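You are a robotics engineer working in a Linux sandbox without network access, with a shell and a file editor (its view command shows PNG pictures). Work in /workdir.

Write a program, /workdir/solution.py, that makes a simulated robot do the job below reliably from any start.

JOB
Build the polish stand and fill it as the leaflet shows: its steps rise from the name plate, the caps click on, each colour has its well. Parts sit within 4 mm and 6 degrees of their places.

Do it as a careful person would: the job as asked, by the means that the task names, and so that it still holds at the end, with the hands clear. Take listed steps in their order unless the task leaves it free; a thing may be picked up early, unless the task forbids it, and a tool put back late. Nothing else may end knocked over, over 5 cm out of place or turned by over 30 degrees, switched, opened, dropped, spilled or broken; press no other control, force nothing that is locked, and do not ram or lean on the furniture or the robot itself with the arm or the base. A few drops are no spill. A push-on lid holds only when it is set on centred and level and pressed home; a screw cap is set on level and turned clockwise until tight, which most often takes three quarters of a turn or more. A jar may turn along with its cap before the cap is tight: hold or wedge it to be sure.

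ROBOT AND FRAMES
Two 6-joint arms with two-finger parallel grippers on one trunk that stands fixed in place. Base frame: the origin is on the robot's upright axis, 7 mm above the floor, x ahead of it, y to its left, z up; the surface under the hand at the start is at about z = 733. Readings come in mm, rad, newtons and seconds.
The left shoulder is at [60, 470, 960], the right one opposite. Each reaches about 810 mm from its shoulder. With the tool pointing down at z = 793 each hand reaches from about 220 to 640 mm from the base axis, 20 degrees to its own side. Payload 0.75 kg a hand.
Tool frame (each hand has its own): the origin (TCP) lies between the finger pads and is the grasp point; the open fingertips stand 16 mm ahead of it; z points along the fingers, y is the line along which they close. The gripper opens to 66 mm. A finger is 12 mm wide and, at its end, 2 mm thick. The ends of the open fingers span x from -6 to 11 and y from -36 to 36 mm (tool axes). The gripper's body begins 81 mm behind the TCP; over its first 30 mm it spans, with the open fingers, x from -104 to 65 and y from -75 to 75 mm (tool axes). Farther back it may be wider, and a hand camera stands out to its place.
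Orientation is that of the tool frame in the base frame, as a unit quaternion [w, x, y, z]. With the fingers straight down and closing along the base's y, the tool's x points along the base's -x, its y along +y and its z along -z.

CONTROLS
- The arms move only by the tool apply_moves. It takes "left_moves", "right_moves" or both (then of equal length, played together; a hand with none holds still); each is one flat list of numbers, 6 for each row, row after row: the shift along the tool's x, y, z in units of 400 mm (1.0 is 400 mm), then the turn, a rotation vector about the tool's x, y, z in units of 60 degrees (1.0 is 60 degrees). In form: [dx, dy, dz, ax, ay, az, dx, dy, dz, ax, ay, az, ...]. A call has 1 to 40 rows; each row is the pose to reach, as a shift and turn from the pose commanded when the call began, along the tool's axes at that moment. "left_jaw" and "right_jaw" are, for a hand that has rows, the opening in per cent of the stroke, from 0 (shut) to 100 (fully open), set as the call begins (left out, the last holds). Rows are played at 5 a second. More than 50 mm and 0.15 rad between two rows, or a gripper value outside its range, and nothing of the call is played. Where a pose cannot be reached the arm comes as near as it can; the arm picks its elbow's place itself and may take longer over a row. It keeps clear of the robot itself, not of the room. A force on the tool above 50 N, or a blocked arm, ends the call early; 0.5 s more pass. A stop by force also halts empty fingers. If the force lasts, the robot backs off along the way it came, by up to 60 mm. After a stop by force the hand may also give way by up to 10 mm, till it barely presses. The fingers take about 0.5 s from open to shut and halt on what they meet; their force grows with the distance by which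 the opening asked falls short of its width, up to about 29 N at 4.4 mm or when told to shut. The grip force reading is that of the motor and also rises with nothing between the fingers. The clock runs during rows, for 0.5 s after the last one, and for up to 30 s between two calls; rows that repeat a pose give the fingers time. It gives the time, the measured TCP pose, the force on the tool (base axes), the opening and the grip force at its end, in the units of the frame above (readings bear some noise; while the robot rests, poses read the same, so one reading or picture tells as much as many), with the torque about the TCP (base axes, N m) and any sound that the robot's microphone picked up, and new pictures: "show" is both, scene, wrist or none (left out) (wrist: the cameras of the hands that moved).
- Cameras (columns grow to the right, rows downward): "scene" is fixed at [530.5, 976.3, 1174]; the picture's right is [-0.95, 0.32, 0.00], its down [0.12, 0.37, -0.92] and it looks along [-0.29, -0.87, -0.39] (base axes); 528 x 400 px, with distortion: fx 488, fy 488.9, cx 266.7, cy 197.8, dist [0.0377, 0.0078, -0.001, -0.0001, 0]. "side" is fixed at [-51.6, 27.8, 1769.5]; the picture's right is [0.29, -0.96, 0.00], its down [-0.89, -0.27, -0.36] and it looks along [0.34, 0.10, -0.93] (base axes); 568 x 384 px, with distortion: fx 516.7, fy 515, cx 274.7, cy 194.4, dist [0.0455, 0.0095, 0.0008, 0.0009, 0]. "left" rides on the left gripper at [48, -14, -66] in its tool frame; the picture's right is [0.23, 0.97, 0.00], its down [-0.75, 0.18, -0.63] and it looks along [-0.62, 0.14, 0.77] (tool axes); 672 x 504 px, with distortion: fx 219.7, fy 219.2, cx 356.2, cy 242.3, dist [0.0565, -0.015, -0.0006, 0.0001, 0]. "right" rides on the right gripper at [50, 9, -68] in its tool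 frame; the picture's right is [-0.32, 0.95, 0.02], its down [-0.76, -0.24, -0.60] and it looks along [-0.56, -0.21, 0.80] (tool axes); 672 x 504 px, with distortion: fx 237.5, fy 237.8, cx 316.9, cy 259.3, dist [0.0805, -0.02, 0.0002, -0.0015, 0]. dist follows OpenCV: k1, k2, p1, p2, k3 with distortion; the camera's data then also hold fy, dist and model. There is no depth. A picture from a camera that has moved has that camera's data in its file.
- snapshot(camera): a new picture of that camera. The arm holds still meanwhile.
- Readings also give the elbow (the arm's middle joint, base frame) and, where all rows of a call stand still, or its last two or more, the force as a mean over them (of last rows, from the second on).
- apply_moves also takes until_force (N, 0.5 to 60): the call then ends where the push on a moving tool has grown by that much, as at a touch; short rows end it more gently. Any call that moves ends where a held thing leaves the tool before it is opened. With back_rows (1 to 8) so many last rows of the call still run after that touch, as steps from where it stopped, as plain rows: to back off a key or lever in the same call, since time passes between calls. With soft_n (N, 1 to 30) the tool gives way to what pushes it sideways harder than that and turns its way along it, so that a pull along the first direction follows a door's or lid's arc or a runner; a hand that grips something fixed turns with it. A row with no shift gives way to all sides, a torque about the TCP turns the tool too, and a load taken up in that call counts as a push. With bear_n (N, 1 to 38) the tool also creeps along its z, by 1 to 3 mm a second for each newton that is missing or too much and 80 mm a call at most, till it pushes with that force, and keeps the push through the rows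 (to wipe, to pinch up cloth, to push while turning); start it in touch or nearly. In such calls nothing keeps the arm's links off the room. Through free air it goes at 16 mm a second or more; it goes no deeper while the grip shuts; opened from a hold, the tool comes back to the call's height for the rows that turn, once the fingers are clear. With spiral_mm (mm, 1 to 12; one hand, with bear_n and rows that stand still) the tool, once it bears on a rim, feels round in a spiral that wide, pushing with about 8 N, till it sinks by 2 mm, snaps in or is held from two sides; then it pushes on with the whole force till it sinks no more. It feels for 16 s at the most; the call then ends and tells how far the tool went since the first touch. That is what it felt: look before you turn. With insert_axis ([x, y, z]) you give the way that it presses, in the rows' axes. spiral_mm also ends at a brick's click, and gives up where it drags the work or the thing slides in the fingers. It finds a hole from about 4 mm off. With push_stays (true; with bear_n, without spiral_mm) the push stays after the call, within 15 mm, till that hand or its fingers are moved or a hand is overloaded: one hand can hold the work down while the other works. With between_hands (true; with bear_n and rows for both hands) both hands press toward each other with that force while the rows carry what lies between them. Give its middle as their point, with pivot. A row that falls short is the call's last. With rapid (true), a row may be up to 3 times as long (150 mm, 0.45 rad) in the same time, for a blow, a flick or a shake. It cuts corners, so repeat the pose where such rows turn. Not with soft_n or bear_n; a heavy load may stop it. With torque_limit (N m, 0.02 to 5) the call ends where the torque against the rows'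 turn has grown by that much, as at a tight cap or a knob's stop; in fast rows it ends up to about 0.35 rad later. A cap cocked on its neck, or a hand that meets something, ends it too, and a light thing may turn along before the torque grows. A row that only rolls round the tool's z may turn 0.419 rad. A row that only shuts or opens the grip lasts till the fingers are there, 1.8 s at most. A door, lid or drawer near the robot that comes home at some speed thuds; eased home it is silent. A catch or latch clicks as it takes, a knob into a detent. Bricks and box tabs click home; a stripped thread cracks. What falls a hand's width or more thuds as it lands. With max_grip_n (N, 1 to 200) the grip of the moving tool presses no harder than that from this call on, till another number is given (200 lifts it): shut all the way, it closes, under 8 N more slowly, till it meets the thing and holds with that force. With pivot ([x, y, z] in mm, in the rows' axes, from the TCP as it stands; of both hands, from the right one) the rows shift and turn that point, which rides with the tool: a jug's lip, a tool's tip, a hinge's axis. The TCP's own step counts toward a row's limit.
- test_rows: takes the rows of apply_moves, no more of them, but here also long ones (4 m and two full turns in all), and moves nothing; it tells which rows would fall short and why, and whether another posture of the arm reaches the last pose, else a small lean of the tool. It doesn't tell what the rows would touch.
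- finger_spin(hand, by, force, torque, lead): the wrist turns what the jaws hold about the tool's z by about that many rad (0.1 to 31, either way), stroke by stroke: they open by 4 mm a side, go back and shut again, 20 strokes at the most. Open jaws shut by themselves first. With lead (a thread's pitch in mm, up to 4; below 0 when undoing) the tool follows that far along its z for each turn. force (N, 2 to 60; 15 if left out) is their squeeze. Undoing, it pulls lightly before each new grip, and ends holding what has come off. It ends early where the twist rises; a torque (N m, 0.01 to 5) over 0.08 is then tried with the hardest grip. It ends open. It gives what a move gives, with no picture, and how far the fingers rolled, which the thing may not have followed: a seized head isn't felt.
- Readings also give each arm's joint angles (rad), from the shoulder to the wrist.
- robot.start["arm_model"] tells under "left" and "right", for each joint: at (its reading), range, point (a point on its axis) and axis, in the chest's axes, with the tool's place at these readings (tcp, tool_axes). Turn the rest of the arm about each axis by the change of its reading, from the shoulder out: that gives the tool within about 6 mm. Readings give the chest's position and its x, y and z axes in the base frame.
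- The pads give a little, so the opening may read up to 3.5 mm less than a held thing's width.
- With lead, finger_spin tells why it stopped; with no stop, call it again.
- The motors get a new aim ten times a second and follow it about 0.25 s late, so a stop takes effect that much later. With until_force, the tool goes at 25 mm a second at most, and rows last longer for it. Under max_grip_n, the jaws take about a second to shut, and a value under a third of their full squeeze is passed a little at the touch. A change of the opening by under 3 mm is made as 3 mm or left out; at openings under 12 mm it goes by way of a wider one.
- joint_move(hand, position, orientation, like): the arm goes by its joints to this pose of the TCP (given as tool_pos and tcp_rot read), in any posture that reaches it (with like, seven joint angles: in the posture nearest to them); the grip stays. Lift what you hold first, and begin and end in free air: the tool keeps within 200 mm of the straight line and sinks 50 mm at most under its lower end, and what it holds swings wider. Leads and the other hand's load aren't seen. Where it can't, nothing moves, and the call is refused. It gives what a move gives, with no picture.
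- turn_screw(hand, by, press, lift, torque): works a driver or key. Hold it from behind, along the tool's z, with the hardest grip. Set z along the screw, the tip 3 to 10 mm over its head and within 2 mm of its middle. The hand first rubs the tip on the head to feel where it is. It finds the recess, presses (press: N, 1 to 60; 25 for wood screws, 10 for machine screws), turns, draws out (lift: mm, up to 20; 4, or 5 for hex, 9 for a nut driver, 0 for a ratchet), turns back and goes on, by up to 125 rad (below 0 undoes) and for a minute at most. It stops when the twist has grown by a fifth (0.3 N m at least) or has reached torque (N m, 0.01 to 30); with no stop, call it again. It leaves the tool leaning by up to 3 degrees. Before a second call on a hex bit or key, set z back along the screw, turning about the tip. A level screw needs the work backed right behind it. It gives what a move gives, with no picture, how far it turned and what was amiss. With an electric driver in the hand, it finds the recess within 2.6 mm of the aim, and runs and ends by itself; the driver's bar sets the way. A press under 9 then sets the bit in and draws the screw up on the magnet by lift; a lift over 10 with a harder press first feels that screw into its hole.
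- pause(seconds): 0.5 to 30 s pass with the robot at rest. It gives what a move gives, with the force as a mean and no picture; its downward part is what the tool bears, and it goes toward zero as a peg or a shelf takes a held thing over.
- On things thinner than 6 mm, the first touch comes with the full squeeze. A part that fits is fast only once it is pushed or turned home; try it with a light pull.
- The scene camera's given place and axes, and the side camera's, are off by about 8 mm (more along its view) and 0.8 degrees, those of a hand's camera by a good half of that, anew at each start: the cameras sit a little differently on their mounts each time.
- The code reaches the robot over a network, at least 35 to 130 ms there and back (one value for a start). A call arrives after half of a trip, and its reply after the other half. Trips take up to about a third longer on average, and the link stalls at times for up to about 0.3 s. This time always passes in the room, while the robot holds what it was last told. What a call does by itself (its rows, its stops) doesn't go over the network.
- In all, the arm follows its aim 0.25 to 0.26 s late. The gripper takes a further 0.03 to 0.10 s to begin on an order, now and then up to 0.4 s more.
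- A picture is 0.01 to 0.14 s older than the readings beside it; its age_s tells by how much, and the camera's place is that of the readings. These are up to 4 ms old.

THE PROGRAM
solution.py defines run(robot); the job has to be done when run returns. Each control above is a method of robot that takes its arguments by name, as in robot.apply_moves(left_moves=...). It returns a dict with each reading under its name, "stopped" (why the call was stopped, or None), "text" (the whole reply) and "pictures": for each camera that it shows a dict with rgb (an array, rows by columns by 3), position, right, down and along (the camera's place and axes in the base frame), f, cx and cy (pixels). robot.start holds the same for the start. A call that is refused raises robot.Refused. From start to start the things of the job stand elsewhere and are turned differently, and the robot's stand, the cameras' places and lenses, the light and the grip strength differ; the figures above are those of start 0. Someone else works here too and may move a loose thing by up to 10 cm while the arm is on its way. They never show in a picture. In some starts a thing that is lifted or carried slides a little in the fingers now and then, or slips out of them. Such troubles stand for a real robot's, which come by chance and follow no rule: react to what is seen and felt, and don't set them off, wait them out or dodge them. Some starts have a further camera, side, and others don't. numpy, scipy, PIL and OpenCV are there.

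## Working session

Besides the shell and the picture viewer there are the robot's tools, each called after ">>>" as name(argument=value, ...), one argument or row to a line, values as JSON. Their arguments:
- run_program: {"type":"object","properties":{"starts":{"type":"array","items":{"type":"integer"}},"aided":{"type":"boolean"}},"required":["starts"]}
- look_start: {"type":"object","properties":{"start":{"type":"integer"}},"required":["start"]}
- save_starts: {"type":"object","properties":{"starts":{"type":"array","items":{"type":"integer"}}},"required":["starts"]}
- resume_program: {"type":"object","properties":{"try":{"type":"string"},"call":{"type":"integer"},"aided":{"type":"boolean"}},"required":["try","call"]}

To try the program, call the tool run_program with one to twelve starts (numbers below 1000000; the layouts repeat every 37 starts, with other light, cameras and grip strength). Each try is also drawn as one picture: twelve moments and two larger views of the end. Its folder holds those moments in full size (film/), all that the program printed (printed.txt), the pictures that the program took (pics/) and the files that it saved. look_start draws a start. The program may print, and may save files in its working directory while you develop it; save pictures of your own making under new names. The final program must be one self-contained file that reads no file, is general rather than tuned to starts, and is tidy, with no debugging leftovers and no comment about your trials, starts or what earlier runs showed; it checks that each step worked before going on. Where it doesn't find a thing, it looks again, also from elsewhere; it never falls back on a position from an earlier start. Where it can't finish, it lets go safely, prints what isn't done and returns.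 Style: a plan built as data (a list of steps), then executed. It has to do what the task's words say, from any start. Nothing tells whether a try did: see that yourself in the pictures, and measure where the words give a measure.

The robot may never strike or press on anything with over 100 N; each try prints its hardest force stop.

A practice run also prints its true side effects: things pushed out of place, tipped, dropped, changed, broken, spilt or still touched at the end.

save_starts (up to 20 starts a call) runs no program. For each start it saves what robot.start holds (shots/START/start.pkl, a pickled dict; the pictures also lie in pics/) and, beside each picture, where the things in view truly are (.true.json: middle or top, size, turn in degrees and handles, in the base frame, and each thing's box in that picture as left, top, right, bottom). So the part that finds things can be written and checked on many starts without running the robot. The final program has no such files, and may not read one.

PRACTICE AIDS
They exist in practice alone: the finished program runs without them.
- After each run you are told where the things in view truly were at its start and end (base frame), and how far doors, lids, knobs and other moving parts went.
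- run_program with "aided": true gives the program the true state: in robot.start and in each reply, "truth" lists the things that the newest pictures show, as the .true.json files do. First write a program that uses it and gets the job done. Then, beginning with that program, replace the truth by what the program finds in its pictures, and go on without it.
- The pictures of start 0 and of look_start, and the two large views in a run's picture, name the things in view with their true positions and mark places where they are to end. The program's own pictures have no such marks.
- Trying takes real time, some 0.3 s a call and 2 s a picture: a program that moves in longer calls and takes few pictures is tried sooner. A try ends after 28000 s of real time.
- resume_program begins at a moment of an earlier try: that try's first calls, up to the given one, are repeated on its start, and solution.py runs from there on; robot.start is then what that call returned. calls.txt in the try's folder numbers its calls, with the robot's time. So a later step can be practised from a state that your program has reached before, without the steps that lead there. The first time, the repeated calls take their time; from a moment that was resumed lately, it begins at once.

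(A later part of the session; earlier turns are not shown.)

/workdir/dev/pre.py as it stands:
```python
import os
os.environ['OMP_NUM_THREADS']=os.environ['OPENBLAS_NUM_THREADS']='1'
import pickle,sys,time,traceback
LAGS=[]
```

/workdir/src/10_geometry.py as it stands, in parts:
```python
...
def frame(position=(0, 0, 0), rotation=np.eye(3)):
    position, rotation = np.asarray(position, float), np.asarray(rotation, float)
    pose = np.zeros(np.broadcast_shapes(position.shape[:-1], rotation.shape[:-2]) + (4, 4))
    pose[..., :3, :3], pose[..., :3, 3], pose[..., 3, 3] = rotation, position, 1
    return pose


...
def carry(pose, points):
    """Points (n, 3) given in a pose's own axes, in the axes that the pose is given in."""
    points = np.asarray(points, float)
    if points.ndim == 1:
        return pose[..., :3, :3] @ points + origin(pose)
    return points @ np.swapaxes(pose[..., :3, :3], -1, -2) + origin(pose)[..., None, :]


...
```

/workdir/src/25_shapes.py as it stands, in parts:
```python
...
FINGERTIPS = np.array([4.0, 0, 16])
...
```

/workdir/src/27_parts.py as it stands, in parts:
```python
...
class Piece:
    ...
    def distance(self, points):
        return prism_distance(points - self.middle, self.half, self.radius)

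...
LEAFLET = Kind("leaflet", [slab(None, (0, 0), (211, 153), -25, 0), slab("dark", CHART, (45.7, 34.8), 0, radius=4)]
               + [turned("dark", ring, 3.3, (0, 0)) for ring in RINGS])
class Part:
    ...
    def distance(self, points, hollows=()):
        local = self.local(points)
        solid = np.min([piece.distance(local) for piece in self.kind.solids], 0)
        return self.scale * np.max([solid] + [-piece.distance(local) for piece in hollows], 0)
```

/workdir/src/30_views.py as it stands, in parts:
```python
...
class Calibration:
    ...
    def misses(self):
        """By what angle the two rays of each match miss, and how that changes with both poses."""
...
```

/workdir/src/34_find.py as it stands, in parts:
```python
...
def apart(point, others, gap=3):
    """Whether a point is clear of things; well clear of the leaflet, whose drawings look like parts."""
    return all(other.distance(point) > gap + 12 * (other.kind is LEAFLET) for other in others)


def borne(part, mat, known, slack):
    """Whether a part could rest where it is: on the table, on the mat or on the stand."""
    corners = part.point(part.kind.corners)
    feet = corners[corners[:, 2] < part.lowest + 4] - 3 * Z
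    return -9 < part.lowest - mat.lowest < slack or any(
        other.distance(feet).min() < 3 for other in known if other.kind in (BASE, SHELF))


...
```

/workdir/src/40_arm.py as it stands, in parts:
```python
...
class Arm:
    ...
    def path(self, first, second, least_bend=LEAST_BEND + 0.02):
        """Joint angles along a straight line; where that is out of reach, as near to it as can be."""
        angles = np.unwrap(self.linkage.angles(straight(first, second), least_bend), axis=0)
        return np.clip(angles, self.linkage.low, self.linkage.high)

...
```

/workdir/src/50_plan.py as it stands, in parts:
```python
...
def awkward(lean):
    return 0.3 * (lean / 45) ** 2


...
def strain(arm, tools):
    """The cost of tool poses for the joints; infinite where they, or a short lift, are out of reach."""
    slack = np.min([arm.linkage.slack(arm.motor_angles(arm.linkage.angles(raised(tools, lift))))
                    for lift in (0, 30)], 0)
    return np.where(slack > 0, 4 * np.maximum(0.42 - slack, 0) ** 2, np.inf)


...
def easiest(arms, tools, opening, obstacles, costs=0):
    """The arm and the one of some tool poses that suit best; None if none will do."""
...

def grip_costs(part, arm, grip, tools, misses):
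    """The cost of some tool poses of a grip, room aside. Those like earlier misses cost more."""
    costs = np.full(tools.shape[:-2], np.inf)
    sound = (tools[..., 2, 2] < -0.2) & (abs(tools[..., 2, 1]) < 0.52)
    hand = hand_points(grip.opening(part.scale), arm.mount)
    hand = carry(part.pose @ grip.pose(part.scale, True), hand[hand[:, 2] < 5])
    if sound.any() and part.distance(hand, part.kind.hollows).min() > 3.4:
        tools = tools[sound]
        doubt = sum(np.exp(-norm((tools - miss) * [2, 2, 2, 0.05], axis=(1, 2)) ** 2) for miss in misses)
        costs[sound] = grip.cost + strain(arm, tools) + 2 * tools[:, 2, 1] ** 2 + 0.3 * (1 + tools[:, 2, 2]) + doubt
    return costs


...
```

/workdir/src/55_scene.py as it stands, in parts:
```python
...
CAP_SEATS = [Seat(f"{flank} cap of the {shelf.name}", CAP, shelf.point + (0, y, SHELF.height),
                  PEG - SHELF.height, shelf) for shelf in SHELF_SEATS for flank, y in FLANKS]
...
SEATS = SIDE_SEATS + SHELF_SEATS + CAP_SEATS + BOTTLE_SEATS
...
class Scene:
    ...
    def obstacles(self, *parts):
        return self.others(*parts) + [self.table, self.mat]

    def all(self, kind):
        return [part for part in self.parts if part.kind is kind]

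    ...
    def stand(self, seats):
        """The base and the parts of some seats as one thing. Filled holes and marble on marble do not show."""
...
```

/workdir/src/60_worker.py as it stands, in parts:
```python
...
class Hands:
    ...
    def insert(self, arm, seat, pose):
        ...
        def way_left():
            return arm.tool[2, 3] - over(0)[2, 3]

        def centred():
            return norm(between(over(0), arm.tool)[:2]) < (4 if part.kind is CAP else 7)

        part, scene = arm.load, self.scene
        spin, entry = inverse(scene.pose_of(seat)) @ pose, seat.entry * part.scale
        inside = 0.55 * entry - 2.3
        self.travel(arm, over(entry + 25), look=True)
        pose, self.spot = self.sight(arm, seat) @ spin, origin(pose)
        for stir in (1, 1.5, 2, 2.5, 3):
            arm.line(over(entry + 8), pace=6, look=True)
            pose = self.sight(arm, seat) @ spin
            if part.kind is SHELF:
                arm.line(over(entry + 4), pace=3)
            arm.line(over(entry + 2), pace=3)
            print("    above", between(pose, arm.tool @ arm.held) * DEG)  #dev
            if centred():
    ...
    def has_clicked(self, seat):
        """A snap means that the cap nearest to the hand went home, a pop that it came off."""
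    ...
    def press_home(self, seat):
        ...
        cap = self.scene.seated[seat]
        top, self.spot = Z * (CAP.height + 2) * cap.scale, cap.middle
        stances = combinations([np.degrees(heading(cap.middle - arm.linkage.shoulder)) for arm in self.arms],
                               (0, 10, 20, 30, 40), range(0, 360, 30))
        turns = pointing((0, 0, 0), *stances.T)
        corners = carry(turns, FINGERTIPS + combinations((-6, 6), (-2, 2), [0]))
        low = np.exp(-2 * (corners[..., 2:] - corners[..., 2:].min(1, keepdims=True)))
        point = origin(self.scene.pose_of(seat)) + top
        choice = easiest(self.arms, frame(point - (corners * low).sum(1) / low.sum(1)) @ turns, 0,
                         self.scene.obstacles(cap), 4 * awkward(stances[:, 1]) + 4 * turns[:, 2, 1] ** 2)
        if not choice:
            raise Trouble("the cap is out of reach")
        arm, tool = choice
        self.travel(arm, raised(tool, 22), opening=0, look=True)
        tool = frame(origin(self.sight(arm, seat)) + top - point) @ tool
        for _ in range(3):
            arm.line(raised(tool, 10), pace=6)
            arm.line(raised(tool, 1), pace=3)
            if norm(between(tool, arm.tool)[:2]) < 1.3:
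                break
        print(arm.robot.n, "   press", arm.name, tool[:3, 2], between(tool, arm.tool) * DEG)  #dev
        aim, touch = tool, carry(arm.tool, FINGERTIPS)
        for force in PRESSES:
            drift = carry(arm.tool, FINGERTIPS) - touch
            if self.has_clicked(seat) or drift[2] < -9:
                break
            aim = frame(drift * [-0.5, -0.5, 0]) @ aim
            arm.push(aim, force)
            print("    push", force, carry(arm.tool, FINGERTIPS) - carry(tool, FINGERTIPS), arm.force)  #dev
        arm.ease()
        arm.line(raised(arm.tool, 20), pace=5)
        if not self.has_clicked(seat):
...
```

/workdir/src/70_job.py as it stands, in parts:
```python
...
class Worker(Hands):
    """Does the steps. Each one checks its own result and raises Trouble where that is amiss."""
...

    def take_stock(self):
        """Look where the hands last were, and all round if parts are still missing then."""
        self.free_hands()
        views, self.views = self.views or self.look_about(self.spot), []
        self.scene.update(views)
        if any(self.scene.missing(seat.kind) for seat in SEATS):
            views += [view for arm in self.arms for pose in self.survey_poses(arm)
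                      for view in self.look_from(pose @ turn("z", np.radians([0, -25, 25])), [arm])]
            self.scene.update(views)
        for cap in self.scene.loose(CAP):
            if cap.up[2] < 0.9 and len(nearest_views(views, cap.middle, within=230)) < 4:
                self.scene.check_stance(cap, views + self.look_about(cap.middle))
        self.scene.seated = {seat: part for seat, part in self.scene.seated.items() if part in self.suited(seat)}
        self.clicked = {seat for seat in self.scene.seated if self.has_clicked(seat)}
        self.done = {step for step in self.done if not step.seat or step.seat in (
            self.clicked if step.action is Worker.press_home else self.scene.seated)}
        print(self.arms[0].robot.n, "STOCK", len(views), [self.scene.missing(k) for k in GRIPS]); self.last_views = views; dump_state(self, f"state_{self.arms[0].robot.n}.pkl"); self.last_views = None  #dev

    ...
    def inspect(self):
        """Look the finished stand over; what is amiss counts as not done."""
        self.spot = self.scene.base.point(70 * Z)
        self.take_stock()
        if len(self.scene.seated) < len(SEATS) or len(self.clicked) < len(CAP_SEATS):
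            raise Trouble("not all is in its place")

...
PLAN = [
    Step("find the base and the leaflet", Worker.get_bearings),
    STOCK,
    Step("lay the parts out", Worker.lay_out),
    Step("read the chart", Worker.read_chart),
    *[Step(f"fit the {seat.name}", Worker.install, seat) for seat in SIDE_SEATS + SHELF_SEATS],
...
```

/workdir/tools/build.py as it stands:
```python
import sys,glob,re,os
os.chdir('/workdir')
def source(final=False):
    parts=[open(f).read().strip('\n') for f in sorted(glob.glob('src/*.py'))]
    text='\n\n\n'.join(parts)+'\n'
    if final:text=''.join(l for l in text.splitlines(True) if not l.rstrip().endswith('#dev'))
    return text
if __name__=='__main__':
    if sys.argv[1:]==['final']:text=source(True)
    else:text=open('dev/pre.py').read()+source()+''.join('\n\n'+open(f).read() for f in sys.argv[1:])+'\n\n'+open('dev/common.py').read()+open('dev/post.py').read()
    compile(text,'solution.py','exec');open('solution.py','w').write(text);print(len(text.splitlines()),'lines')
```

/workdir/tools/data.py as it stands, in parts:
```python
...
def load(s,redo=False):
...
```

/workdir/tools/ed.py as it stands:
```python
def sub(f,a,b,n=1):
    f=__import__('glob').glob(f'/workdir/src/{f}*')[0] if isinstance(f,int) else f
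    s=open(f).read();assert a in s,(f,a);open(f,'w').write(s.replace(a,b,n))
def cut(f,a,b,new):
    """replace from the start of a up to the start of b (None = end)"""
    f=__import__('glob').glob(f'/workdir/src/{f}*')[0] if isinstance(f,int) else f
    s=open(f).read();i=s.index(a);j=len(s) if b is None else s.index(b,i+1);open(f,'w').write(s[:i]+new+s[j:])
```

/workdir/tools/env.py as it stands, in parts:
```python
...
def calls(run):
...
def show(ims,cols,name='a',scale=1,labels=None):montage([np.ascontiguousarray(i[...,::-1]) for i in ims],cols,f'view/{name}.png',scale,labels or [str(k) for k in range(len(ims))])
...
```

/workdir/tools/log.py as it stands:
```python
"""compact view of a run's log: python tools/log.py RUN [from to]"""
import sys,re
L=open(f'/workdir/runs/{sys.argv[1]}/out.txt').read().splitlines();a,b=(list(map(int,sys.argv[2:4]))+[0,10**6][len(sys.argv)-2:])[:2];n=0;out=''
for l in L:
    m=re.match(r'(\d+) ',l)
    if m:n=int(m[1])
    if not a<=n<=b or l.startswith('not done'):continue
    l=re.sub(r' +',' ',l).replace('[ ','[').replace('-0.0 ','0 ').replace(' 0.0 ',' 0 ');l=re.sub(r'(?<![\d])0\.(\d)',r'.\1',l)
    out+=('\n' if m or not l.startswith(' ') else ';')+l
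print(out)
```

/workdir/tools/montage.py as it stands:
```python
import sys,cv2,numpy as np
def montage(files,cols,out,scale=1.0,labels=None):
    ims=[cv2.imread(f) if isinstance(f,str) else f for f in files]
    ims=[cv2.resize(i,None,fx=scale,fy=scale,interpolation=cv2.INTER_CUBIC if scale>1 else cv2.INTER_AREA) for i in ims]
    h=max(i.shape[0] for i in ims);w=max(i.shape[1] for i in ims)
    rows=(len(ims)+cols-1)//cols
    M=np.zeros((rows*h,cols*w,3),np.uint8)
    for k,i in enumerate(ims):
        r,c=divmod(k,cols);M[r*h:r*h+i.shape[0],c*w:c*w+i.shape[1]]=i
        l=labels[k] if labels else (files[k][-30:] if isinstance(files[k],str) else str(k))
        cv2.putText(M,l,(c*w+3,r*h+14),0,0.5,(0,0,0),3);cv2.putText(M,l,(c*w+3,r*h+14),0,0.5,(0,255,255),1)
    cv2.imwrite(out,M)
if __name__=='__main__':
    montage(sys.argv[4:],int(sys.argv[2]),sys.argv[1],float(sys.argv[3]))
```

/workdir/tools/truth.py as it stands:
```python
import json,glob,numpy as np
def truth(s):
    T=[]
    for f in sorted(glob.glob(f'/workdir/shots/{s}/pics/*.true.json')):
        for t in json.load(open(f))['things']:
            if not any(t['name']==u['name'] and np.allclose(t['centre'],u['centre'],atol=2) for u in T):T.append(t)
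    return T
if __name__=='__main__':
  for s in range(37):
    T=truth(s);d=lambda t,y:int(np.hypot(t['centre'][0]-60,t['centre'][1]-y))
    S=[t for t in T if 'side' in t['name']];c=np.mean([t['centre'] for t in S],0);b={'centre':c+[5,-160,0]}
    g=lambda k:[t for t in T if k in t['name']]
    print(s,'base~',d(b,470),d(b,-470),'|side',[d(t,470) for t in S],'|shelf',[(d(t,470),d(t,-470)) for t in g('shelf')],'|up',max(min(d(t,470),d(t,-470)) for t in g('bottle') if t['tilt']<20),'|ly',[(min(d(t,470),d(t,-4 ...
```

View /workdir/view/a.png

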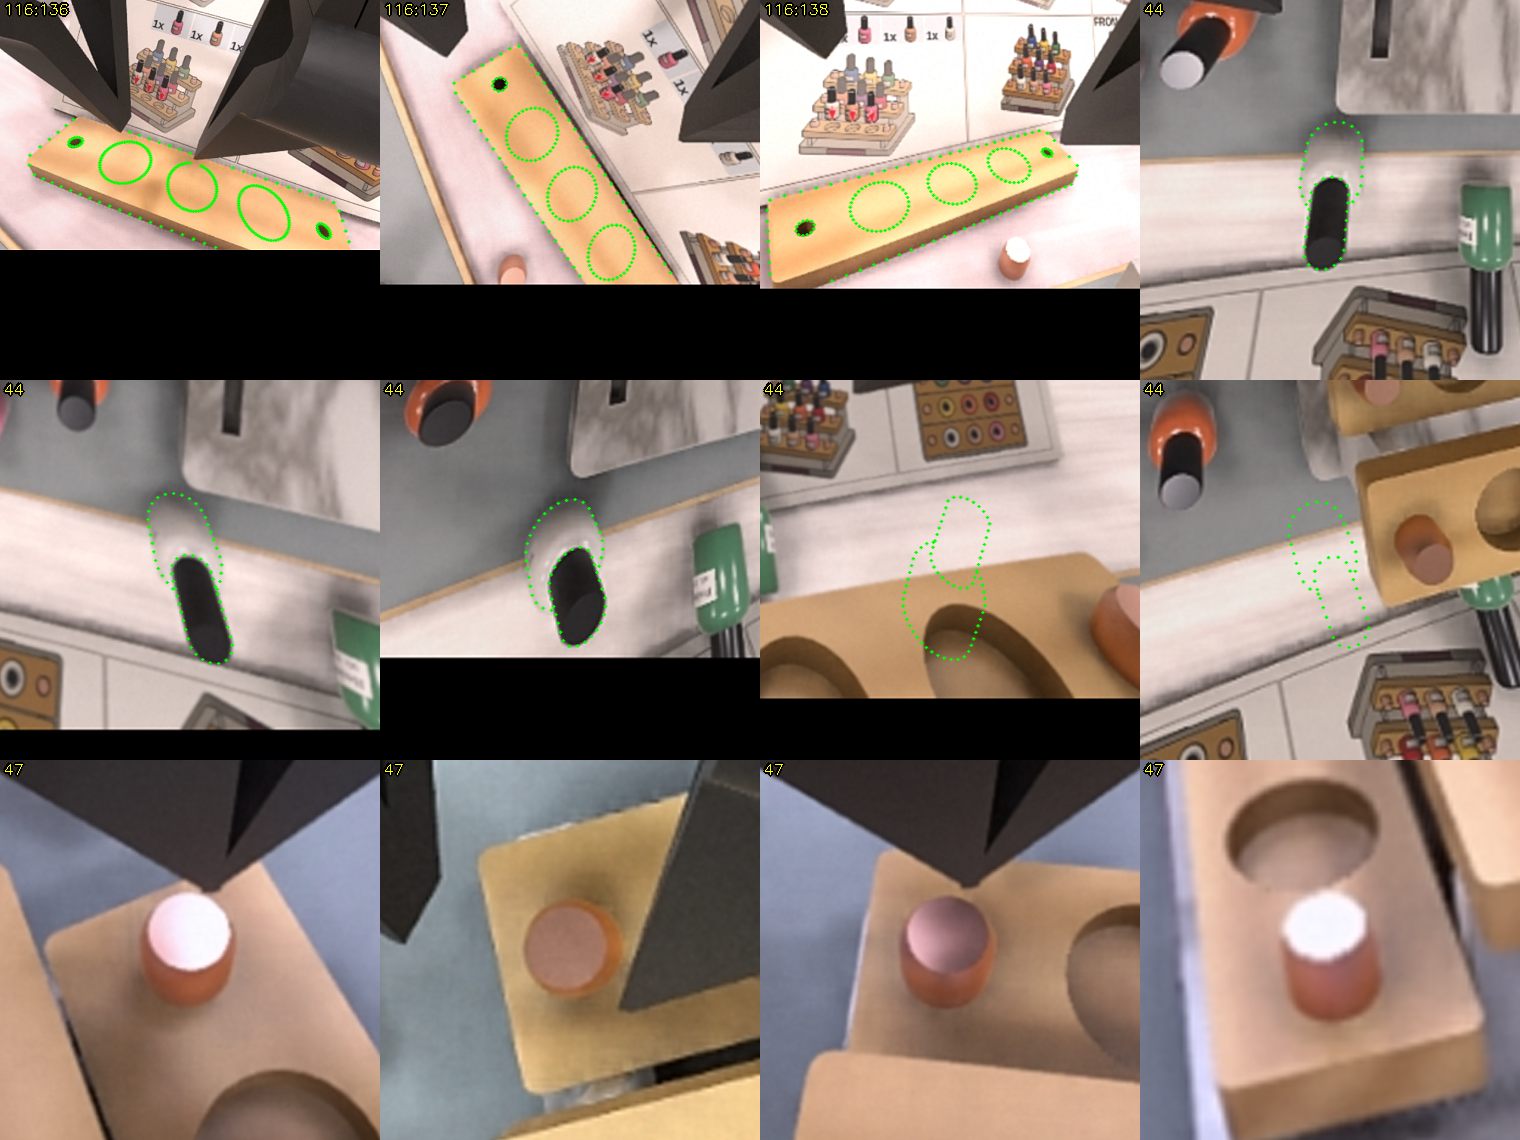

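```bash
cd /workdir
./py - <<'E'
from env import *
C=calls('024_start116')
for t in C[0][2]['truth']:
    if 'shelf' in t['name']:print(t)
for t in calls('024_start44')[0][2]['truth']:
    if t['centre'][0]>680:print(t)
E
python tools/log.py 024_start44 40 60 | cut -c1-200; du -sh shots runs; df -h . | tail -1; for r in "023_start32 206 236" "023_start52 348 378" "024_start63 252 285"; do python tools/log.py $r | grep press | sed -E 's/ \[[^]]*\](;|$)/;/g' | cut -c1-420; done
```

```text
{'name': 'bamboo shelf', 'centre': [578.0, 330.0, 752.0], 'size': [176.0, 41.0, 13.0], 'yaw': -76.0, 'tilt': 180, 'foot_top_z': [746.0, 759.0]}
{'name': 'bamboo shelf', 'centre': [296.0, 216.0, 761.0], 'size': [176.0, 41.0, 13.0], 'yaw': 94.0, 'tilt': 0, 'foot_top_z': [755.0, 768.0]}
{'name': 'bamboo shelf', 'centre': [317.0, 22.0, 761.0], 'size': [176.0, 41.0, 13.0], 'yaw': 101.0, 'tilt': 0, 'foot_top_z': [755.0, 768.0]}
{'name': 'gel polish bottle', 'centre': [687.0, 94.0, 769.0], 'size': [29.0, 29.0, 69.0], 'yaw': -30.0, 'tilt': 61, 'foot_top_z': [737.0, 800.0]}

44 STEP find the parts cpu 14; stand [.1 .1 -.1 .1 0 -.0] .94 572; stand [.1 0 -.2 0 0 .0] .94 620
177M	shots
11G	runs
/dev/vda        252G   13G   69G  16% /
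210 press left [.2 -.3 -.9]; push 8 [.2 -.7 -.6]; push 13 [.3 .1 -.8]; push 18 [.6 0 -1.7]; push 23 [.5 1.6 -1.6]; push 27 [.8 .4 -1.6]; push 30 [.8 .4 -1.7]; push 33 [.8 .1 -1.7]; push 36 [.8 .1 -1.7]; push 40 [.9 -.3 -1.9];
230 press right [.1 .1 -1.0]; push 8 [-.3 -1.4 -2.3]; push 13 [-.4 -1.7 -2.4]; push 18 [.3 -1.8 -3.0]; push 23 [.3 -1.5 -3.2]; push 27 [.6 -1.2 -2.9]; push 30 [.6 -1.1 -2.9]; push 33 [.4 -.7 -3.3]; HEARD snap; push 36 [.3 -.6 -3.6];
351 press left [.2 -.3 -.9]; push 8 [-.6 1.0 -1.2]; push 13 [-.7 1.1 -1.2]; push 18 [-1.0 1.6 -2.0]; push 23 [-.9 1.8 -2.2]; push 27 [-.9 3.2 -1.9]; push 30 [-1.0 3.0 -2.1]; push 33 [-1.1 3.1 -2.2]; push 36 [-1.0 3.0 -2.3]; push 40 [-1.1 2.8 -2.3];
371 press right [.1 .1 -1.0]; push 8 [-.3 -.2 -.9]; push 13 [-.3 -.4 -1.1]; push 18 [-.4 -.4 -1.2]; push 23 [-.9 -.6 -1.8]; push 27 [-.7 0 -2.0]; HEARD snap; push 30 [-1.1 -.8 -2.7];
256 press right [.1 .1 -1.0]; push 8 [.8 .8 .3]; push 13 [.4 -.8 .3]; push 18 [.3 -.2 -.5]; push 23 [.5 .2 -.7]; push 27 [.3 .1 -.7]; push 30 [.4 .3 -.7]; push 33 [.5 .3 -.7]; push 36 [.4 -.2 -.7]; [] 66.94799706322034
277 press right [.1 .1 -1.0]; push 8 [.7 -.8 .7]; push 13 [1.0 -.6 .6]; push 18 [.9 -.4 -.3]; push 23 [1.5 -.4 -.5]; HEARD snap; push 27 [1.2 -1.3 -.8];
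```

>>> save_starts(
  starts=[116,200,201,202,203,204,205,206,207,208,209,210,211,212,213,214,215,216,217,218],
)

```text
shots/116: start.pkl, pics/000_scene.true.json, pics/000_right.true.json, pics/000_left.true.json, pics/000_side.true.json
shots/200: start.pkl, pics/000_scene.true.json, pics/000_right.true.json, pics/000_left.true.json, pics/000_side.true.json
shots/201: start.pkl, pics/000_scene.true.json, pics/000_right.true.json, pics/000_left.true.json, pics/000_side.true.json
shots/202: start.pkl, pics/000_scene.true.json, pics/000_right.true.json, pics/000_left.true.json, pics/000_side.true.json
shots/203: start.pkl, pics/000_scene.true.json, pics/000_right.true.json, pics/000_left.true.json, pics/000_side.true.json
shots/204: start.pkl, pics/000_scene.true.json, pics/000_right.true.json, pics/000_left.true.json, pics/000_side.true.json
shots/205: start.pkl, pics/000_scene.true.json, pics/000_right.true.json, pics/000_left.true.json, pics/000_side.true.json
shots/206: start.pkl, pics/000_scene.true.json, pics/000_right.true.json, pics/000_left.true.json, pics/000_side.true.json
shots/207: start.pkl, pics/000_scene.true.json, pics/000_right.true.json, pics/000_left.true.json, pics/000_side.true.json
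shots/208: start.pkl, pics/000_scene.true.json, pics/000_right.true.json, pics/000_left.true.json, pics/000_side.true.json
shots/209: start.pkl, pics/000_scene.true.json, pics/000_right.true.json, pics/000_left.true.json, pics/000_side.true.json
shots/210: start.pkl, pics/000_scene.true.json, pics/000_right.true.json, pics/000_left.true.json, pics/000_side.true.json
shots/211: start.pkl, pics/000_scene.true.json, pics/000_right.true.json, pics/000_left.true.json, pics/000_side.true.json
shots/212: start.pkl, pics/000_scene.true.json, pics/000_right.true.json, pics/000_left.true.json, pics/000_side.true.json
shots/213: start.pkl, pics/000_scene.true.json, pics/000_right.true.json, pics/000_left.true.json, pics/000_side.true.json
shots/214: start.pkl, pics/000_scene.true.json, pics/000_right.true.json, pics/000_left.true.json, pics/000_side.true.json
shots/215: start.pkl, pics/000_scene.true.json, pics/000_right.true.json, pics/000_left.true.json, pics/000_side.true.json
shots/216: start.pkl, pics/000_scene.true.json, pics/000_right.true.json, pics/000_left.true.json, pics/000_side.true.json
shots/217: start.pkl, pics/000_scene.true.json, pics/000_right.true.json, pics/000_left.true.json, pics/000_side.true.json
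shots/218: start.pkl, pics/000_scene.true.json, pics/000_right.true.json, pics/000_left.true.json, pics/000_side.true.json
```

>>> save_starts(
  starts=[219,220,221,222,223,224,225,226,227,228,229,230,231,232,233,234,235,236,237,238],
)

```text
shots/219: start.pkl, pics/000_scene.true.json, pics/000_right.true.json, pics/000_left.true.json, pics/000_side.true.json
shots/220: start.pkl, pics/000_scene.true.json, pics/000_right.true.json, pics/000_left.true.json, pics/000_side.true.json
shots/221: start.pkl, pics/000_scene.true.json, pics/000_right.true.json, pics/000_left.true.json, pics/000_side.true.json
shots/222: start.pkl, pics/000_scene.true.json, pics/000_right.true.json, pics/000_left.true.json, pics/000_side.true.json
shots/223: start.pkl, pics/000_scene.true.json, pics/000_right.true.json, pics/000_left.true.json, pics/000_side.true.json
shots/224: start.pkl, pics/000_scene.true.json, pics/000_right.true.json, pics/000_left.true.json, pics/000_side.true.json
shots/225: start.pkl, pics/000_scene.true.json, pics/000_right.true.json, pics/000_left.true.json, pics/000_side.true.json
shots/226: start.pkl, pics/000_scene.true.json, pics/000_right.true.json, pics/000_left.true.json, pics/000_side.true.json
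shots/227: start.pkl, pics/000_scene.true.json, pics/000_right.true.json, pics/000_left.true.json, pics/000_side.true.json
shots/228: start.pkl, pics/000_scene.true.json, pics/000_right.true.json, pics/000_left.true.json, pics/000_side.true.json
shots/229: start.pkl, pics/000_scene.true.json, pics/000_right.true.json, pics/000_left.true.json, pics/000_side.true.json
shots/230: start.pkl, pics/000_scene.true.json, pics/000_right.true.json, pics/000_left.true.json, pics/000_side.true.json
shots/231: start.pkl, pics/000_scene.true.json, pics/000_right.true.json, pics/000_left.true.json, pics/000_side.true.json
shots/232: start.pkl, pics/000_scene.true.json, pics/000_right.true.json, pics/000_left.true.json, pics/000_side.true.json
shots/233: start.pkl, pics/000_scene.true.json, pics/000_right.true.json, pics/000_left.true.json, pics/000_side.true.json
shots/234: start.pkl, pics/000_scene.true.json, pics/000_right.true.json, pics/000_left.true.json, pics/000_side.true.json
shots/235: start.pkl, pics/000_scene.true.json, pics/000_right.true.json, pics/000_left.true.json, pics/000_side.true.json
shots/236: start.pkl, pics/000_scene.true.json, pics/000_right.true.json, pics/000_left.true.json, pics/000_side.true.json
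shots/237: start.pkl, pics/000_scene.true.json, pics/000_right.true.json, pics/000_left.true.json, pics/000_side.true.json
shots/238: start.pkl, pics/000_scene.true.json, pics/000_right.true.json, pics/000_left.true.json, pics/000_side.true.json
```

>>> save_starts(
  starts=[239,240,241,242,243,244,245,246,247,248,249,250,251,252,253,254,255,256,257,258],
)

```text
shots/239: start.pkl, pics/000_scene.true.json, pics/000_right.true.json, pics/000_left.true.json, pics/000_side.true.json
shots/240: start.pkl, pics/000_scene.true.json, pics/000_right.true.json, pics/000_left.true.json, pics/000_side.true.json
shots/241: start.pkl, pics/000_scene.true.json, pics/000_right.true.json, pics/000_left.true.json, pics/000_side.true.json
shots/242: start.pkl, pics/000_scene.true.json, pics/000_right.true.json, pics/000_left.true.json, pics/000_side.true.json
shots/243: start.pkl, pics/000_scene.true.json, pics/000_right.true.json, pics/000_left.true.json, pics/000_side.true.json
shots/244: start.pkl, pics/000_scene.true.json, pics/000_right.true.json, pics/000_left.true.json, pics/000_side.true.json
shots/245: start.pkl, pics/000_scene.true.json, pics/000_right.true.json, pics/000_left.true.json, pics/000_side.true.json
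shots/246: start.pkl, pics/000_scene.true.json, pics/000_right.true.json, pics/000_left.true.json, pics/000_side.true.json
shots/247: start.pkl, pics/000_scene.true.json, pics/000_right.true.json, pics/000_left.true.json, pics/000_side.true.json
shots/248: start.pkl, pics/000_scene.true.json, pics/000_right.true.json, pics/000_left.true.json, pics/000_side.true.json
shots/249: start.pkl, pics/000_scene.true.json, pics/000_right.true.json, pics/000_left.true.json, pics/000_side.true.json
shots/250: start.pkl, pics/000_scene.true.json, pics/000_right.true.json, pics/000_left.true.json, pics/000_side.true.json
shots/251: start.pkl, pics/000_scene.true.json, pics/000_right.true.json, pics/000_left.true.json, pics/000_side.true.json
shots/252: start.pkl, pics/000_scene.true.json, pics/000_right.true.json, pics/000_left.true.json, pics/000_side.true.json
shots/253: start.pkl, pics/000_scene.true.json, pics/000_right.true.json, pics/000_left.true.json, pics/000_side.true.json
shots/254: start.pkl, pics/000_scene.true.json, pics/000_right.true.json, pics/000_left.true.json, pics/000_side.true.json
shots/255: start.pkl, pics/000_scene.true.json, pics/000_right.true.json, pics/000_left.true.json, pics/000_side.true.json
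shots/256: start.pkl, pics/000_scene.true.json, pics/000_right.true.json, pics/000_left.true.json, pics/000_side.true.json
shots/257: start.pkl, pics/000_scene.true.json, pics/000_right.true.json, pics/000_left.true.json, pics/000_side.true.json
shots/258: start.pkl, pics/000_scene.true.json, pics/000_right.true.json, pics/000_left.true.json, pics/000_side.true.json
```

>>> save_starts(
  starts=[259,260,261,262,263,264,265,266,267,268,269,270,271,272,273,274,275,276,277,278],
)

```text
shots/259: start.pkl, pics/000_scene.true.json, pics/000_right.true.json, pics/000_left.true.json, pics/000_side.true.json
shots/260: start.pkl, pics/000_scene.true.json, pics/000_right.true.json, pics/000_left.true.json, pics/000_side.true.json
shots/261: start.pkl, pics/000_scene.true.json, pics/000_right.true.json, pics/000_left.true.json, pics/000_side.true.json
shots/262: start.pkl, pics/000_scene.true.json, pics/000_right.true.json, pics/000_left.true.json, pics/000_side.true.json
shots/263: start.pkl, pics/000_scene.true.json, pics/000_right.true.json, pics/000_left.true.json, pics/000_side.true.json
shots/264: start.pkl, pics/000_scene.true.json, pics/000_right.true.json, pics/000_left.true.json, pics/000_side.true.json
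shots/265: start.pkl, pics/000_scene.true.json, pics/000_right.true.json, pics/000_left.true.json, pics/000_side.true.json
shots/266: start.pkl, pics/000_scene.true.json, pics/000_right.true.json, pics/000_left.true.json, pics/000_side.true.json
shots/267: start.pkl, pics/000_scene.true.json, pics/000_right.true.json, pics/000_left.true.json, pics/000_side.true.json
shots/268: start.pkl, pics/000_scene.true.json, pics/000_right.true.json, pics/000_left.true.json, pics/000_side.true.json
shots/269: start.pkl, pics/000_scene.true.json, pics/000_right.true.json, pics/000_left.true.json, pics/000_side.true.json
shots/270: start.pkl, pics/000_scene.true.json, pics/000_right.true.json, pics/000_left.true.json, pics/000_side.true.json
shots/271: start.pkl, pics/000_scene.true.json, pics/000_right.true.json, pics/000_left.true.json, pics/000_side.true.json
shots/272: start.pkl, pics/000_scene.true.json, pics/000_right.true.json, pics/000_left.true.json, pics/000_side.true.json
shots/273: start.pkl, pics/000_scene.true.json, pics/000_right.true.json, pics/000_left.true.json, pics/000_side.true.json
shots/274: start.pkl, pics/000_scene.true.json, pics/000_right.true.json, pics/000_left.true.json, pics/000_side.true.json
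shots/275: start.pkl, pics/000_scene.true.json, pics/000_right.true.json, pics/000_left.true.json, pics/000_side.true.json
shots/276: start.pkl, pics/000_scene.true.json, pics/000_right.true.json, pics/000_left.true.json, pics/000_side.true.json
shots/277: start.pkl, pics/000_scene.true.json, pics/000_right.true.json, pics/000_left.true.json, pics/000_side.true.json
shots/278: start.pkl, pics/000_scene.true.json, pics/000_right.true.json, pics/000_left.true.json, pics/000_side.true.json
```

```bash
cd /workdir && cat > tools/odd.py <<'E'
"""odd stances in the saved starts"""
import glob,json,os,sys
n=0
for d in sorted(glob.glob('/workdir/shots/*'),key=lambda d:int(os.path.basename(d))):
    if int(os.path.basename(d))<int(sys.argv[1]):continue
    T={}
    for f in glob.glob(d+'/pics/*.true.json'):
        j=json.load(open(f));j=j if isinstance(j,list) else next(v for v in j.values() if isinstance(v,list))
        for t in j:
            if 'centre' in t:T[t['name'],tuple(t['centre'])]=t
    n+=1;floor=min(t['foot_top_z'][0] for t in T.values() if 'side' in t['name'])
    odd=[(t['name'].split()[-1],t['tilt'],[int(x) for x in t['centre'][:2]],int(t['foot_top_z'][0]-floor)) for t in T.values() if ('shelf' in t['name'] or 'side' in t['name']) and t['tilt']>12 or t['foot_top_z'][0]-floor>8 or t['foot_top_z'][0]-floor<-20 or 'bottle' in t['name'] and not(t['tilt']<8 or 70<t['tilt']<110)]
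    if odd:print(os.path.basename(d),odd)
print(n,'starts')
E
python tools/odd.py 0
```

```text
1 [('shelf', 19, [343, 119], -10)]
5 [('shelf', 20, [544, 346], -9)]
15 [('shelf', 20, [296, -161], -10)]
18 [('shelf', 15, [333, 244], -10)]
24 [('bottle', 63, [600, 111], -14)]
27 [('bottle', 58, [656, -123], -14), ('bottle', 55, [647, -183], -15)]
30 [('shelf', 23, [594, 300], -11)]
33 [('shelf', 17, [291, 4], -10)]
116 [('shelf', 180, [578, 330], -9)]
200 [('shelf', 20, [296, -161], -10)]
203 [('shelf', 15, [333, 244], -10)]
209 [('bottle', 59, [603, 111], -14)]
212 [('bottle', 58, [656, -123], -14), ('bottle', 55, [646, -183], -15)]
215 [('shelf', 23, [594, 300], -11)]
218 [('shelf', 17, [291, 4], -10)]
219 [('bottle', 65, [617, -111], -16)]
223 [('shelf', 19, [343, 119], -10)]
227 [('shelf', 124, [605, 417], -10)]
237 [('shelf', 20, [296, -161], -10)]
240 [('shelf', 15, [333, 244], -10)]
246 [('bottle', 64, [600, 111], -14)]
249 [('bottle', 70, [636, -181], -16)]
252 [('shelf', 23, [594, 300], -11)]
255 [('shelf', 17, [291, 4], -10)]
260 [('shelf', 19, [343, 119], -10)]
264 [('shelf', 120, [618, 407], -10)]
273 [('bottle', 62, [656, -100], -14)]
274 [('shelf', 20, [296, -161], -10)]
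277 [('shelf', 15, [333, 244], -10)]
117 starts
```

```bash
cd /workdir
./py - <<'E'
from ed import *
sub(34,'''    """Whether a point is clear of things; well clear of the leaflet, whose drawings look like parts."""
    return all(other.distance(point) > gap + 12 * (other.kind is LEAFLET) for other in others)
''','''    return all(other.distance(point) > gap for other in others)
''')
sub(34,'''    """Whether a part could rest where it is: on the table, on the mat or on the stand."""
''','''    """Whether a part could rest where it is: on the table, the mat or the stand. On the leaflet it is a drawing."""
    if not apart(part.middle, [other for other in known if other.kind is LEAFLET], 14):
        slack = 6
''')
sub(70,'''        self.clicked = {seat for seat in self.scene.seated if self.has_clicked(seat)}
        self.done = {step for step in self.done if not step.seat or step.seat in (
            self.clicked if step.action is Worker.press_home else self.scene.seated)}
''','''        self.done = {step for step in self.done if self.still_holds(step)}
''')
sub(70,'''    def take_stock(self):
''','''    def still_holds(self, step):
        if step.action is Worker.press_home and not self.has_clicked(step.seat):
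            return False
        return not step.seat or step.seat in self.scene.seated

    def take_stock(self):
''')
sub(70,'''        if len(self.scene.seated) < len(SEATS) or len(self.clicked) < len(CAP_SEATS):
''','''        if not all(map(self.still_holds, PLAN)):
''')
sub(60,'''        inside = 0.55 * entry - 2.3
''','''        inside = 0.55 * entry - 2.3
        self.clicked.discard(seat)
''')
sub(50,'''def grip_costs(part, arm, grip, tools, misses):
    """The cost of some tool poses of a grip, room aside. Those like earlier misses cost more."""
''','''def doubt(tools, misses):
    """The cost of tool poses for being like those that have failed before."""
    return sum(np.exp(-norm((tools - miss) * [2, 2, 2, 0.05], axis=(1, 2)) ** 2) for miss in misses)


def grip_costs(part, arm, grip, tools, misses):
    """The cost of some tool poses of a grip, room aside."""
''')
sub(50,'''        doubt = sum(np.exp(-norm((tools - miss) * [2, 2, 2, 0.05], axis=(1, 2)) ** 2) for miss in misses)
        costs[sound] = grip.cost + strain(arm, tools) + 2 * tools[:, 2, 1] ** 2 + 0.3 * (1 + tools[:, 2, 2]) + doubt
''','''        costs[sound] = (grip.cost + strain(arm, tools) + doubt(tools, misses)
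                        + 2 * tools[:, 2, 1] ** 2 + 0.3 * (1 + tools[:, 2, 2]))
''')
sub(60,'''        choice = easiest(self.arms, frame(point - (corners * low).sum(1) / low.sum(1)) @ turns, 0,
                         self.scene.obstacles(cap), 4 * awkward(stances[:, 1]) + 4 * turns[:, 2, 1] ** 2)
''','''        tools = frame(point - (corners * low).sum(1) / low.sum(1)) @ turns
        choice = easiest(self.arms, tools, 0, self.scene.obstacles(cap),
                         4 * awkward(stances[:, 1]) + 4 * turns[:, 2, 1] ** 2 + doubt(tools, self.misses))
''')
sub(60,'''        aim, touch = tool, carry(arm.tool, FINGERTIPS)
''','''        aim, touch = tool, carry(arm.tool, FINGERTIPS)
        self.misses.append(tool)
''')
from env import *
ims=[]
for s in (227,264):
    for c in ('scene','side','left'):
        im=cv2.imread(f'shots/{s}/pics/000_{c}.png')[...,::-1]
        j=json.load(open(f'shots/{s}/pics/000_{c}.true.json'));j=j if isinstance(j,list) else next(v for v in j.values() if isinstance(v,list))
        for t in j:
            if 'shelf' in t['name'] and t['tilt']>90:
                b=next(v for k,v in t.items() if 'box' in k);x,y=(b[0]+b[2])/2,(b[1]+b[3])/2;k=2.5
                ims.append(cv2.warpAffine(im,np.array([[k,0,200-k*x],[0,k,200-k*y]]),(400,400),flags=cv2.INTER_CUBIC))
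show(ims,3)
E
```

```text
(no output)
```

View /workdir/view/a.png

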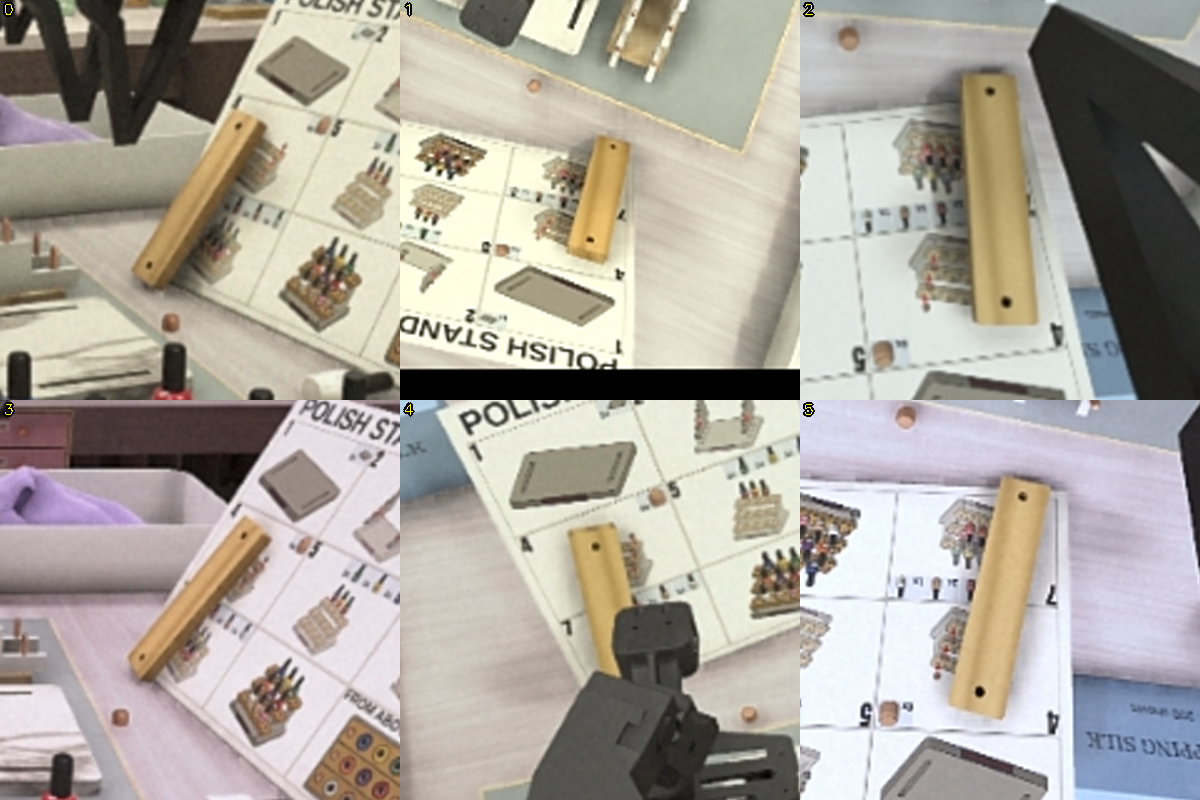

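>>> save_starts(
  starts=[42,79,153,190,301,338,375,412,449,486],
)

```text
shots/42: start.pkl, pics/000_scene.true.json, pics/000_right.true.json, pics/000_left.true.json, pics/000_side.true.json
shots/79: start.pkl, pics/000_scene.true.json, pics/000_right.true.json, pics/000_left.true.json, pics/000_side.true.json
shots/153: start.pkl, pics/000_scene.true.json, pics/000_right.true.json, pics/000_left.true.json, pics/000_side.true.json
shots/190: start.pkl, pics/000_scene.true.json, pics/000_right.true.json, pics/000_left.true.json, pics/000_side.true.json
shots/301: start.pkl, pics/000_scene.true.json, pics/000_right.true.json, pics/000_left.true.json, pics/000_side.true.json
shots/338: start.pkl, pics/000_scene.true.json, pics/000_right.true.json, pics/000_left.true.json, pics/000_side.true.json
shots/375: start.pkl, pics/000_scene.true.json, pics/000_right.true.json, pics/000_left.true.json, pics/000_side.true.json
shots/412: start.pkl, pics/000_scene.true.json, pics/000_right.true.json, pics/000_left.true.json, pics/000_side.true.json
shots/449: start.pkl, pics/000_scene.true.json, pics/000_right.true.json, pics/000_left.true.json, pics/000_side.true.json
shots/486: start.pkl, pics/000_scene.true.json, pics/000_right.true.json, pics/000_left.true.json, pics/000_side.true.json
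```

```bash
cd /workdir && python tools/odd.py 37 | awk '$1%37==5'; echo "del PLAN[2:]" > exp/e_stock.py; python tools/build.py exp/e_stock.py
```

```text
42 [('shelf', 120, [618, 403], -10)]
79 [('shelf', 136, [580, 394], -9)]
116 [('shelf', 180, [578, 330], -9)]
153 [('shelf', 121, [617, 400], -10)]
190 [('shelf', 124, [609, 406], -10)]
227 [('shelf', 124, [605, 417], -10)]
264 [('shelf', 120, [618, 407], -10)]
301 [('shelf', 180, [569, 345], -9)]
338 [('shelf', 121, [619, 392], -10)]
412 [('shelf', 180, [567, 341], -9)]
449 [('shelf', 121, [617, 401], -10)]
486 [('shelf', 124, [607, 409], -10)]
2179 lines
```

>>> run_program(
  starts=[42,79,227],
  aided=true,
)

```text
start 42: the program ran to its end; ended at 226 s after 76 calls; force stops 0; side effects: none; picture: runs/030_start42/film.png
truly, at the start (base frame, mm): stepped side middle [411.0, 416.0, 807.0], turned 93.0 degrees; stepped side middle [413.0, 372.0, 807.0], turned 93.0 degrees; bamboo shelf middle [618.0, 403.0, 827.0], turned -9.0 degrees; gel polish bottle middle [600.0, 172.0, 758.0], turned 82.0 degrees; gel polish bottle middle [366.0, -134.0, 778.0], turned 120.0 degrees; gel polish bottle middle [373.0, 19.0, 787.0], turned 124.0 degrees; bamboo shelf middle [296.0, 216.0, 761.0], turned 94.0 degrees; gel polish bottle middle [417.0, -134.0, 778.0], turned -89.0 degrees; gel polish bottle middle [471.0, 3.0, 787.0], turned 139.0 degrees; gel polish bottle middle [450.0, 88.0, 787.0], turned -67.0 degrees; bamboo shelf middle [317.0, 22.0, 761.0], turned 101.0 degrees; gel polish bottle middle [350.0, 101.0, 787.0], turned -101.0 degrees; gel polish bottle middle [310.0, -107.0, 778.0], turned 114.0 degrees; gel polish bottle middle [549.0, 32.0, 778.0], turned 126.0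 degrees; peg cap middle [257.0, 538.0, 761.0], turned 35.0 degrees; peg cap middle [353.0, 632.0, 752.0], turned -146.0 degrees
truly, at the end (base frame, mm): stepped side middle [411.0, 416.0, 807.0], turned 93.0 degrees; stepped side middle [413.0, 372.0, 807.0], turned 93.0 degrees; bamboo shelf middle [618.0, 403.0, 827.0], turned -9.0 degrees; gel polish bottle middle [600.0, 172.0, 758.0], turned 82.0 degrees; gel polish bottle middle [366.0, -134.0, 778.0], turned 120.0 degrees; gel polish bottle middle [373.0, 19.0, 787.0], turned 124.0 degrees; bamboo shelf middle [296.0, 216.0, 761.0], turned 94.0 degrees; gel polish bottle middle [417.0, -134.0, 778.0], turned -89.0 degrees; gel polish bottle middle [471.0, 3.0, 787.0], turned 139.0 degrees; gel polish bottle middle [450.0, 88.0, 787.0], turned -67.0 degrees; bamboo shelf middle [317.0, 22.0, 761.0], turned 101.0 degrees; gel polish bottle middle [350.0, 101.0, 787.0], turned -101.0 degrees; gel polish bottle middle [310.0, -107.0, 778.0], turned 114.0 degrees; gel polish bottle middle [549.0, 32.0, 778.0], turned 126.0 degrees; peg cap middle [257.0, 538.0, 761.0], turned 35.0 degrees; peg cap middle [353.0, 632.0, 752.0], turned -146.0 degrees
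0 troubles; ALL DONE cpu 26 mem 268

start 79: the program ran to its end; ended at 224 s after 76 calls; force stops 0; side effects: none; picture: runs/030_start79/film.png
truly, at the start (base frame, mm): stepped side middle [411.0, 416.0, 807.0], turned 93.0 degrees; stepped side middle [413.0, 372.0, 807.0], turned 93.0 degrees; bamboo shelf middle [580.0, 394.0, 811.0], turned 4.0 degrees; gel polish bottle middle [589.0, 140.0, 759.0], turned -89.0 degrees; gel polish bottle middle [366.0, -134.0, 778.0], turned 120.0 degrees; gel polish bottle middle [373.0, 19.0, 787.0], turned 124.0 degrees; bamboo shelf middle [296.0, 216.0, 761.0], turned 94.0 degrees; gel polish bottle middle [417.0, -134.0, 778.0], turned -89.0 degrees; gel polish bottle middle [471.0, 2.0, 787.0], turned 139.0 degrees; gel polish bottle middle [450.0, 88.0, 787.0], turned -67.0 degrees; bamboo shelf middle [317.0, 22.0, 761.0], turned 101.0 degrees; gel polish bottle middle [350.0, 101.0, 787.0], turned -101.0 degrees; gel polish bottle middle [310.0, -107.0, 778.0], turned 114.0 degrees; gel polish bottle middle [549.0, 31.0, 778.0], turned 126.0 degrees; peg cap middle [257.0, 538.0, 761.0], turned 35.0 degrees; peg cap middle [353.0, 632.0, 752.0], turned -146.0 degrees
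truly, at the end (base frame, mm): stepped side middle [411.0, 416.0, 807.0], turned 93.0 degrees; stepped side middle [413.0, 372.0, 807.0], turned 93.0 degrees; bamboo shelf middle [580.0, 394.0, 811.0], turned 4.0 degrees; gel polish bottle middle [589.0, 140.0, 759.0], turned -89.0 degrees; gel polish bottle middle [366.0, -134.0, 778.0], turned 120.0 degrees; gel polish bottle middle [373.0, 19.0, 787.0], turned 124.0 degrees; bamboo shelf middle [296.0, 216.0, 761.0], turned 94.0 degrees; gel polish bottle middle [417.0, -134.0, 778.0], turned -89.0 degrees; gel polish bottle middle [471.0, 2.0, 787.0], turned 139.0 degrees; gel polish bottle middle [450.0, 88.0, 787.0], turned -67.0 degrees; bamboo shelf middle [317.0, 22.0, 761.0], turned 101.0 degrees; gel polish bottle middle [350.0, 101.0, 787.0], turned -101.0 degrees; gel polish bottle middle [310.0, -107.0, 778.0], turned 114.0 degrees; gel polish bottle middle [549.0, 31.0, 778.0], turned 126.0 degrees; peg cap middle [257.0, 538.0, 761.0], turned 35.0 degrees; peg cap middle [353.0, 632.0, 752.0], turned -146.0 degrees
0 troubles; ALL DONE cpu 26 mem 263

start 227: the program ran to its end; ended at 229 s after 76 calls; force stops 0; side effects: none; picture: runs/030_start227/film.png
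truly, at the start (base frame, mm): stepped side middle [411.0, 416.0, 807.0], turned 93.0 degrees; stepped side middle [413.0, 372.0, 807.0], turned 93.0 degrees; bamboo shelf middle [605.0, 417.0, 823.0], turned 2.0 degrees; gel polish bottle middle [601.0, 125.0, 759.0], turned -84.0 degrees; gel polish bottle middle [366.0, -134.0, 778.0], turned 120.0 degrees; gel polish bottle middle [373.0, 19.0, 787.0], turned 124.0 degrees; bamboo shelf middle [296.0, 216.0, 761.0], turned 94.0 degrees; gel polish bottle middle [417.0, -134.0, 778.0], turned -89.0 degrees; gel polish bottle middle [471.0, 3.0, 787.0], turned 139.0 degrees; gel polish bottle middle [450.0, 88.0, 787.0], turned -67.0 degrees; bamboo shelf middle [317.0, 22.0, 761.0], turned 101.0 degrees; gel polish bottle middle [350.0, 101.0, 787.0], turned -101.0 degrees; gel polish bottle middle [310.0, -107.0, 778.0], turned 114.0 degrees; gel polish bottle middle [549.0, 32.0, 778.0], turned 126.0 degrees; peg cap middle [257.0, 538.0, 761.0], turned 35.0 degrees; peg cap middle [353.0, 632.0, 752.0], turned -146.0 degrees
truly, at the end (base frame, mm): stepped side middle [411.0, 416.0, 807.0], turned 93.0 degrees; stepped side middle [413.0, 372.0, 807.0], turned 93.0 degrees; bamboo shelf middle [605.0, 417.0, 823.0], turned 2.0 degrees; gel polish bottle middle [601.0, 125.0, 759.0], turned -84.0 degrees; gel polish bottle middle [366.0, -134.0, 778.0], turned 120.0 degrees; gel polish bottle middle [373.0, 19.0, 787.0], turned 124.0 degrees; bamboo shelf middle [296.0, 216.0, 761.0], turned 94.0 degrees; gel polish bottle middle [417.0, -134.0, 778.0], turned -89.0 degrees; gel polish bottle middle [471.0, 3.0, 787.0], turned 139.0 degrees; gel polish bottle middle [450.0, 88.0, 787.0], turned -67.0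 degrees; bamboo shelf middle [317.0, 22.0, 761.0], turned 101.0 degrees; gel polish bottle middle [350.0, 101.0, 787.0], turned -101.0 degrees; gel polish bottle middle [310.0, -107.0, 778.0], turned 114.0 degrees; gel polish bottle middle [549.0, 32.0, 778.0], turned 126.0 degrees; peg cap middle [257.0, 538.0, 761.0], turned 35.0 degrees; peg cap middle [353.0, 632.0, 752.0], turned -146.0 degrees
0 troubles; ALL DONE cpu 26 mem 264
```

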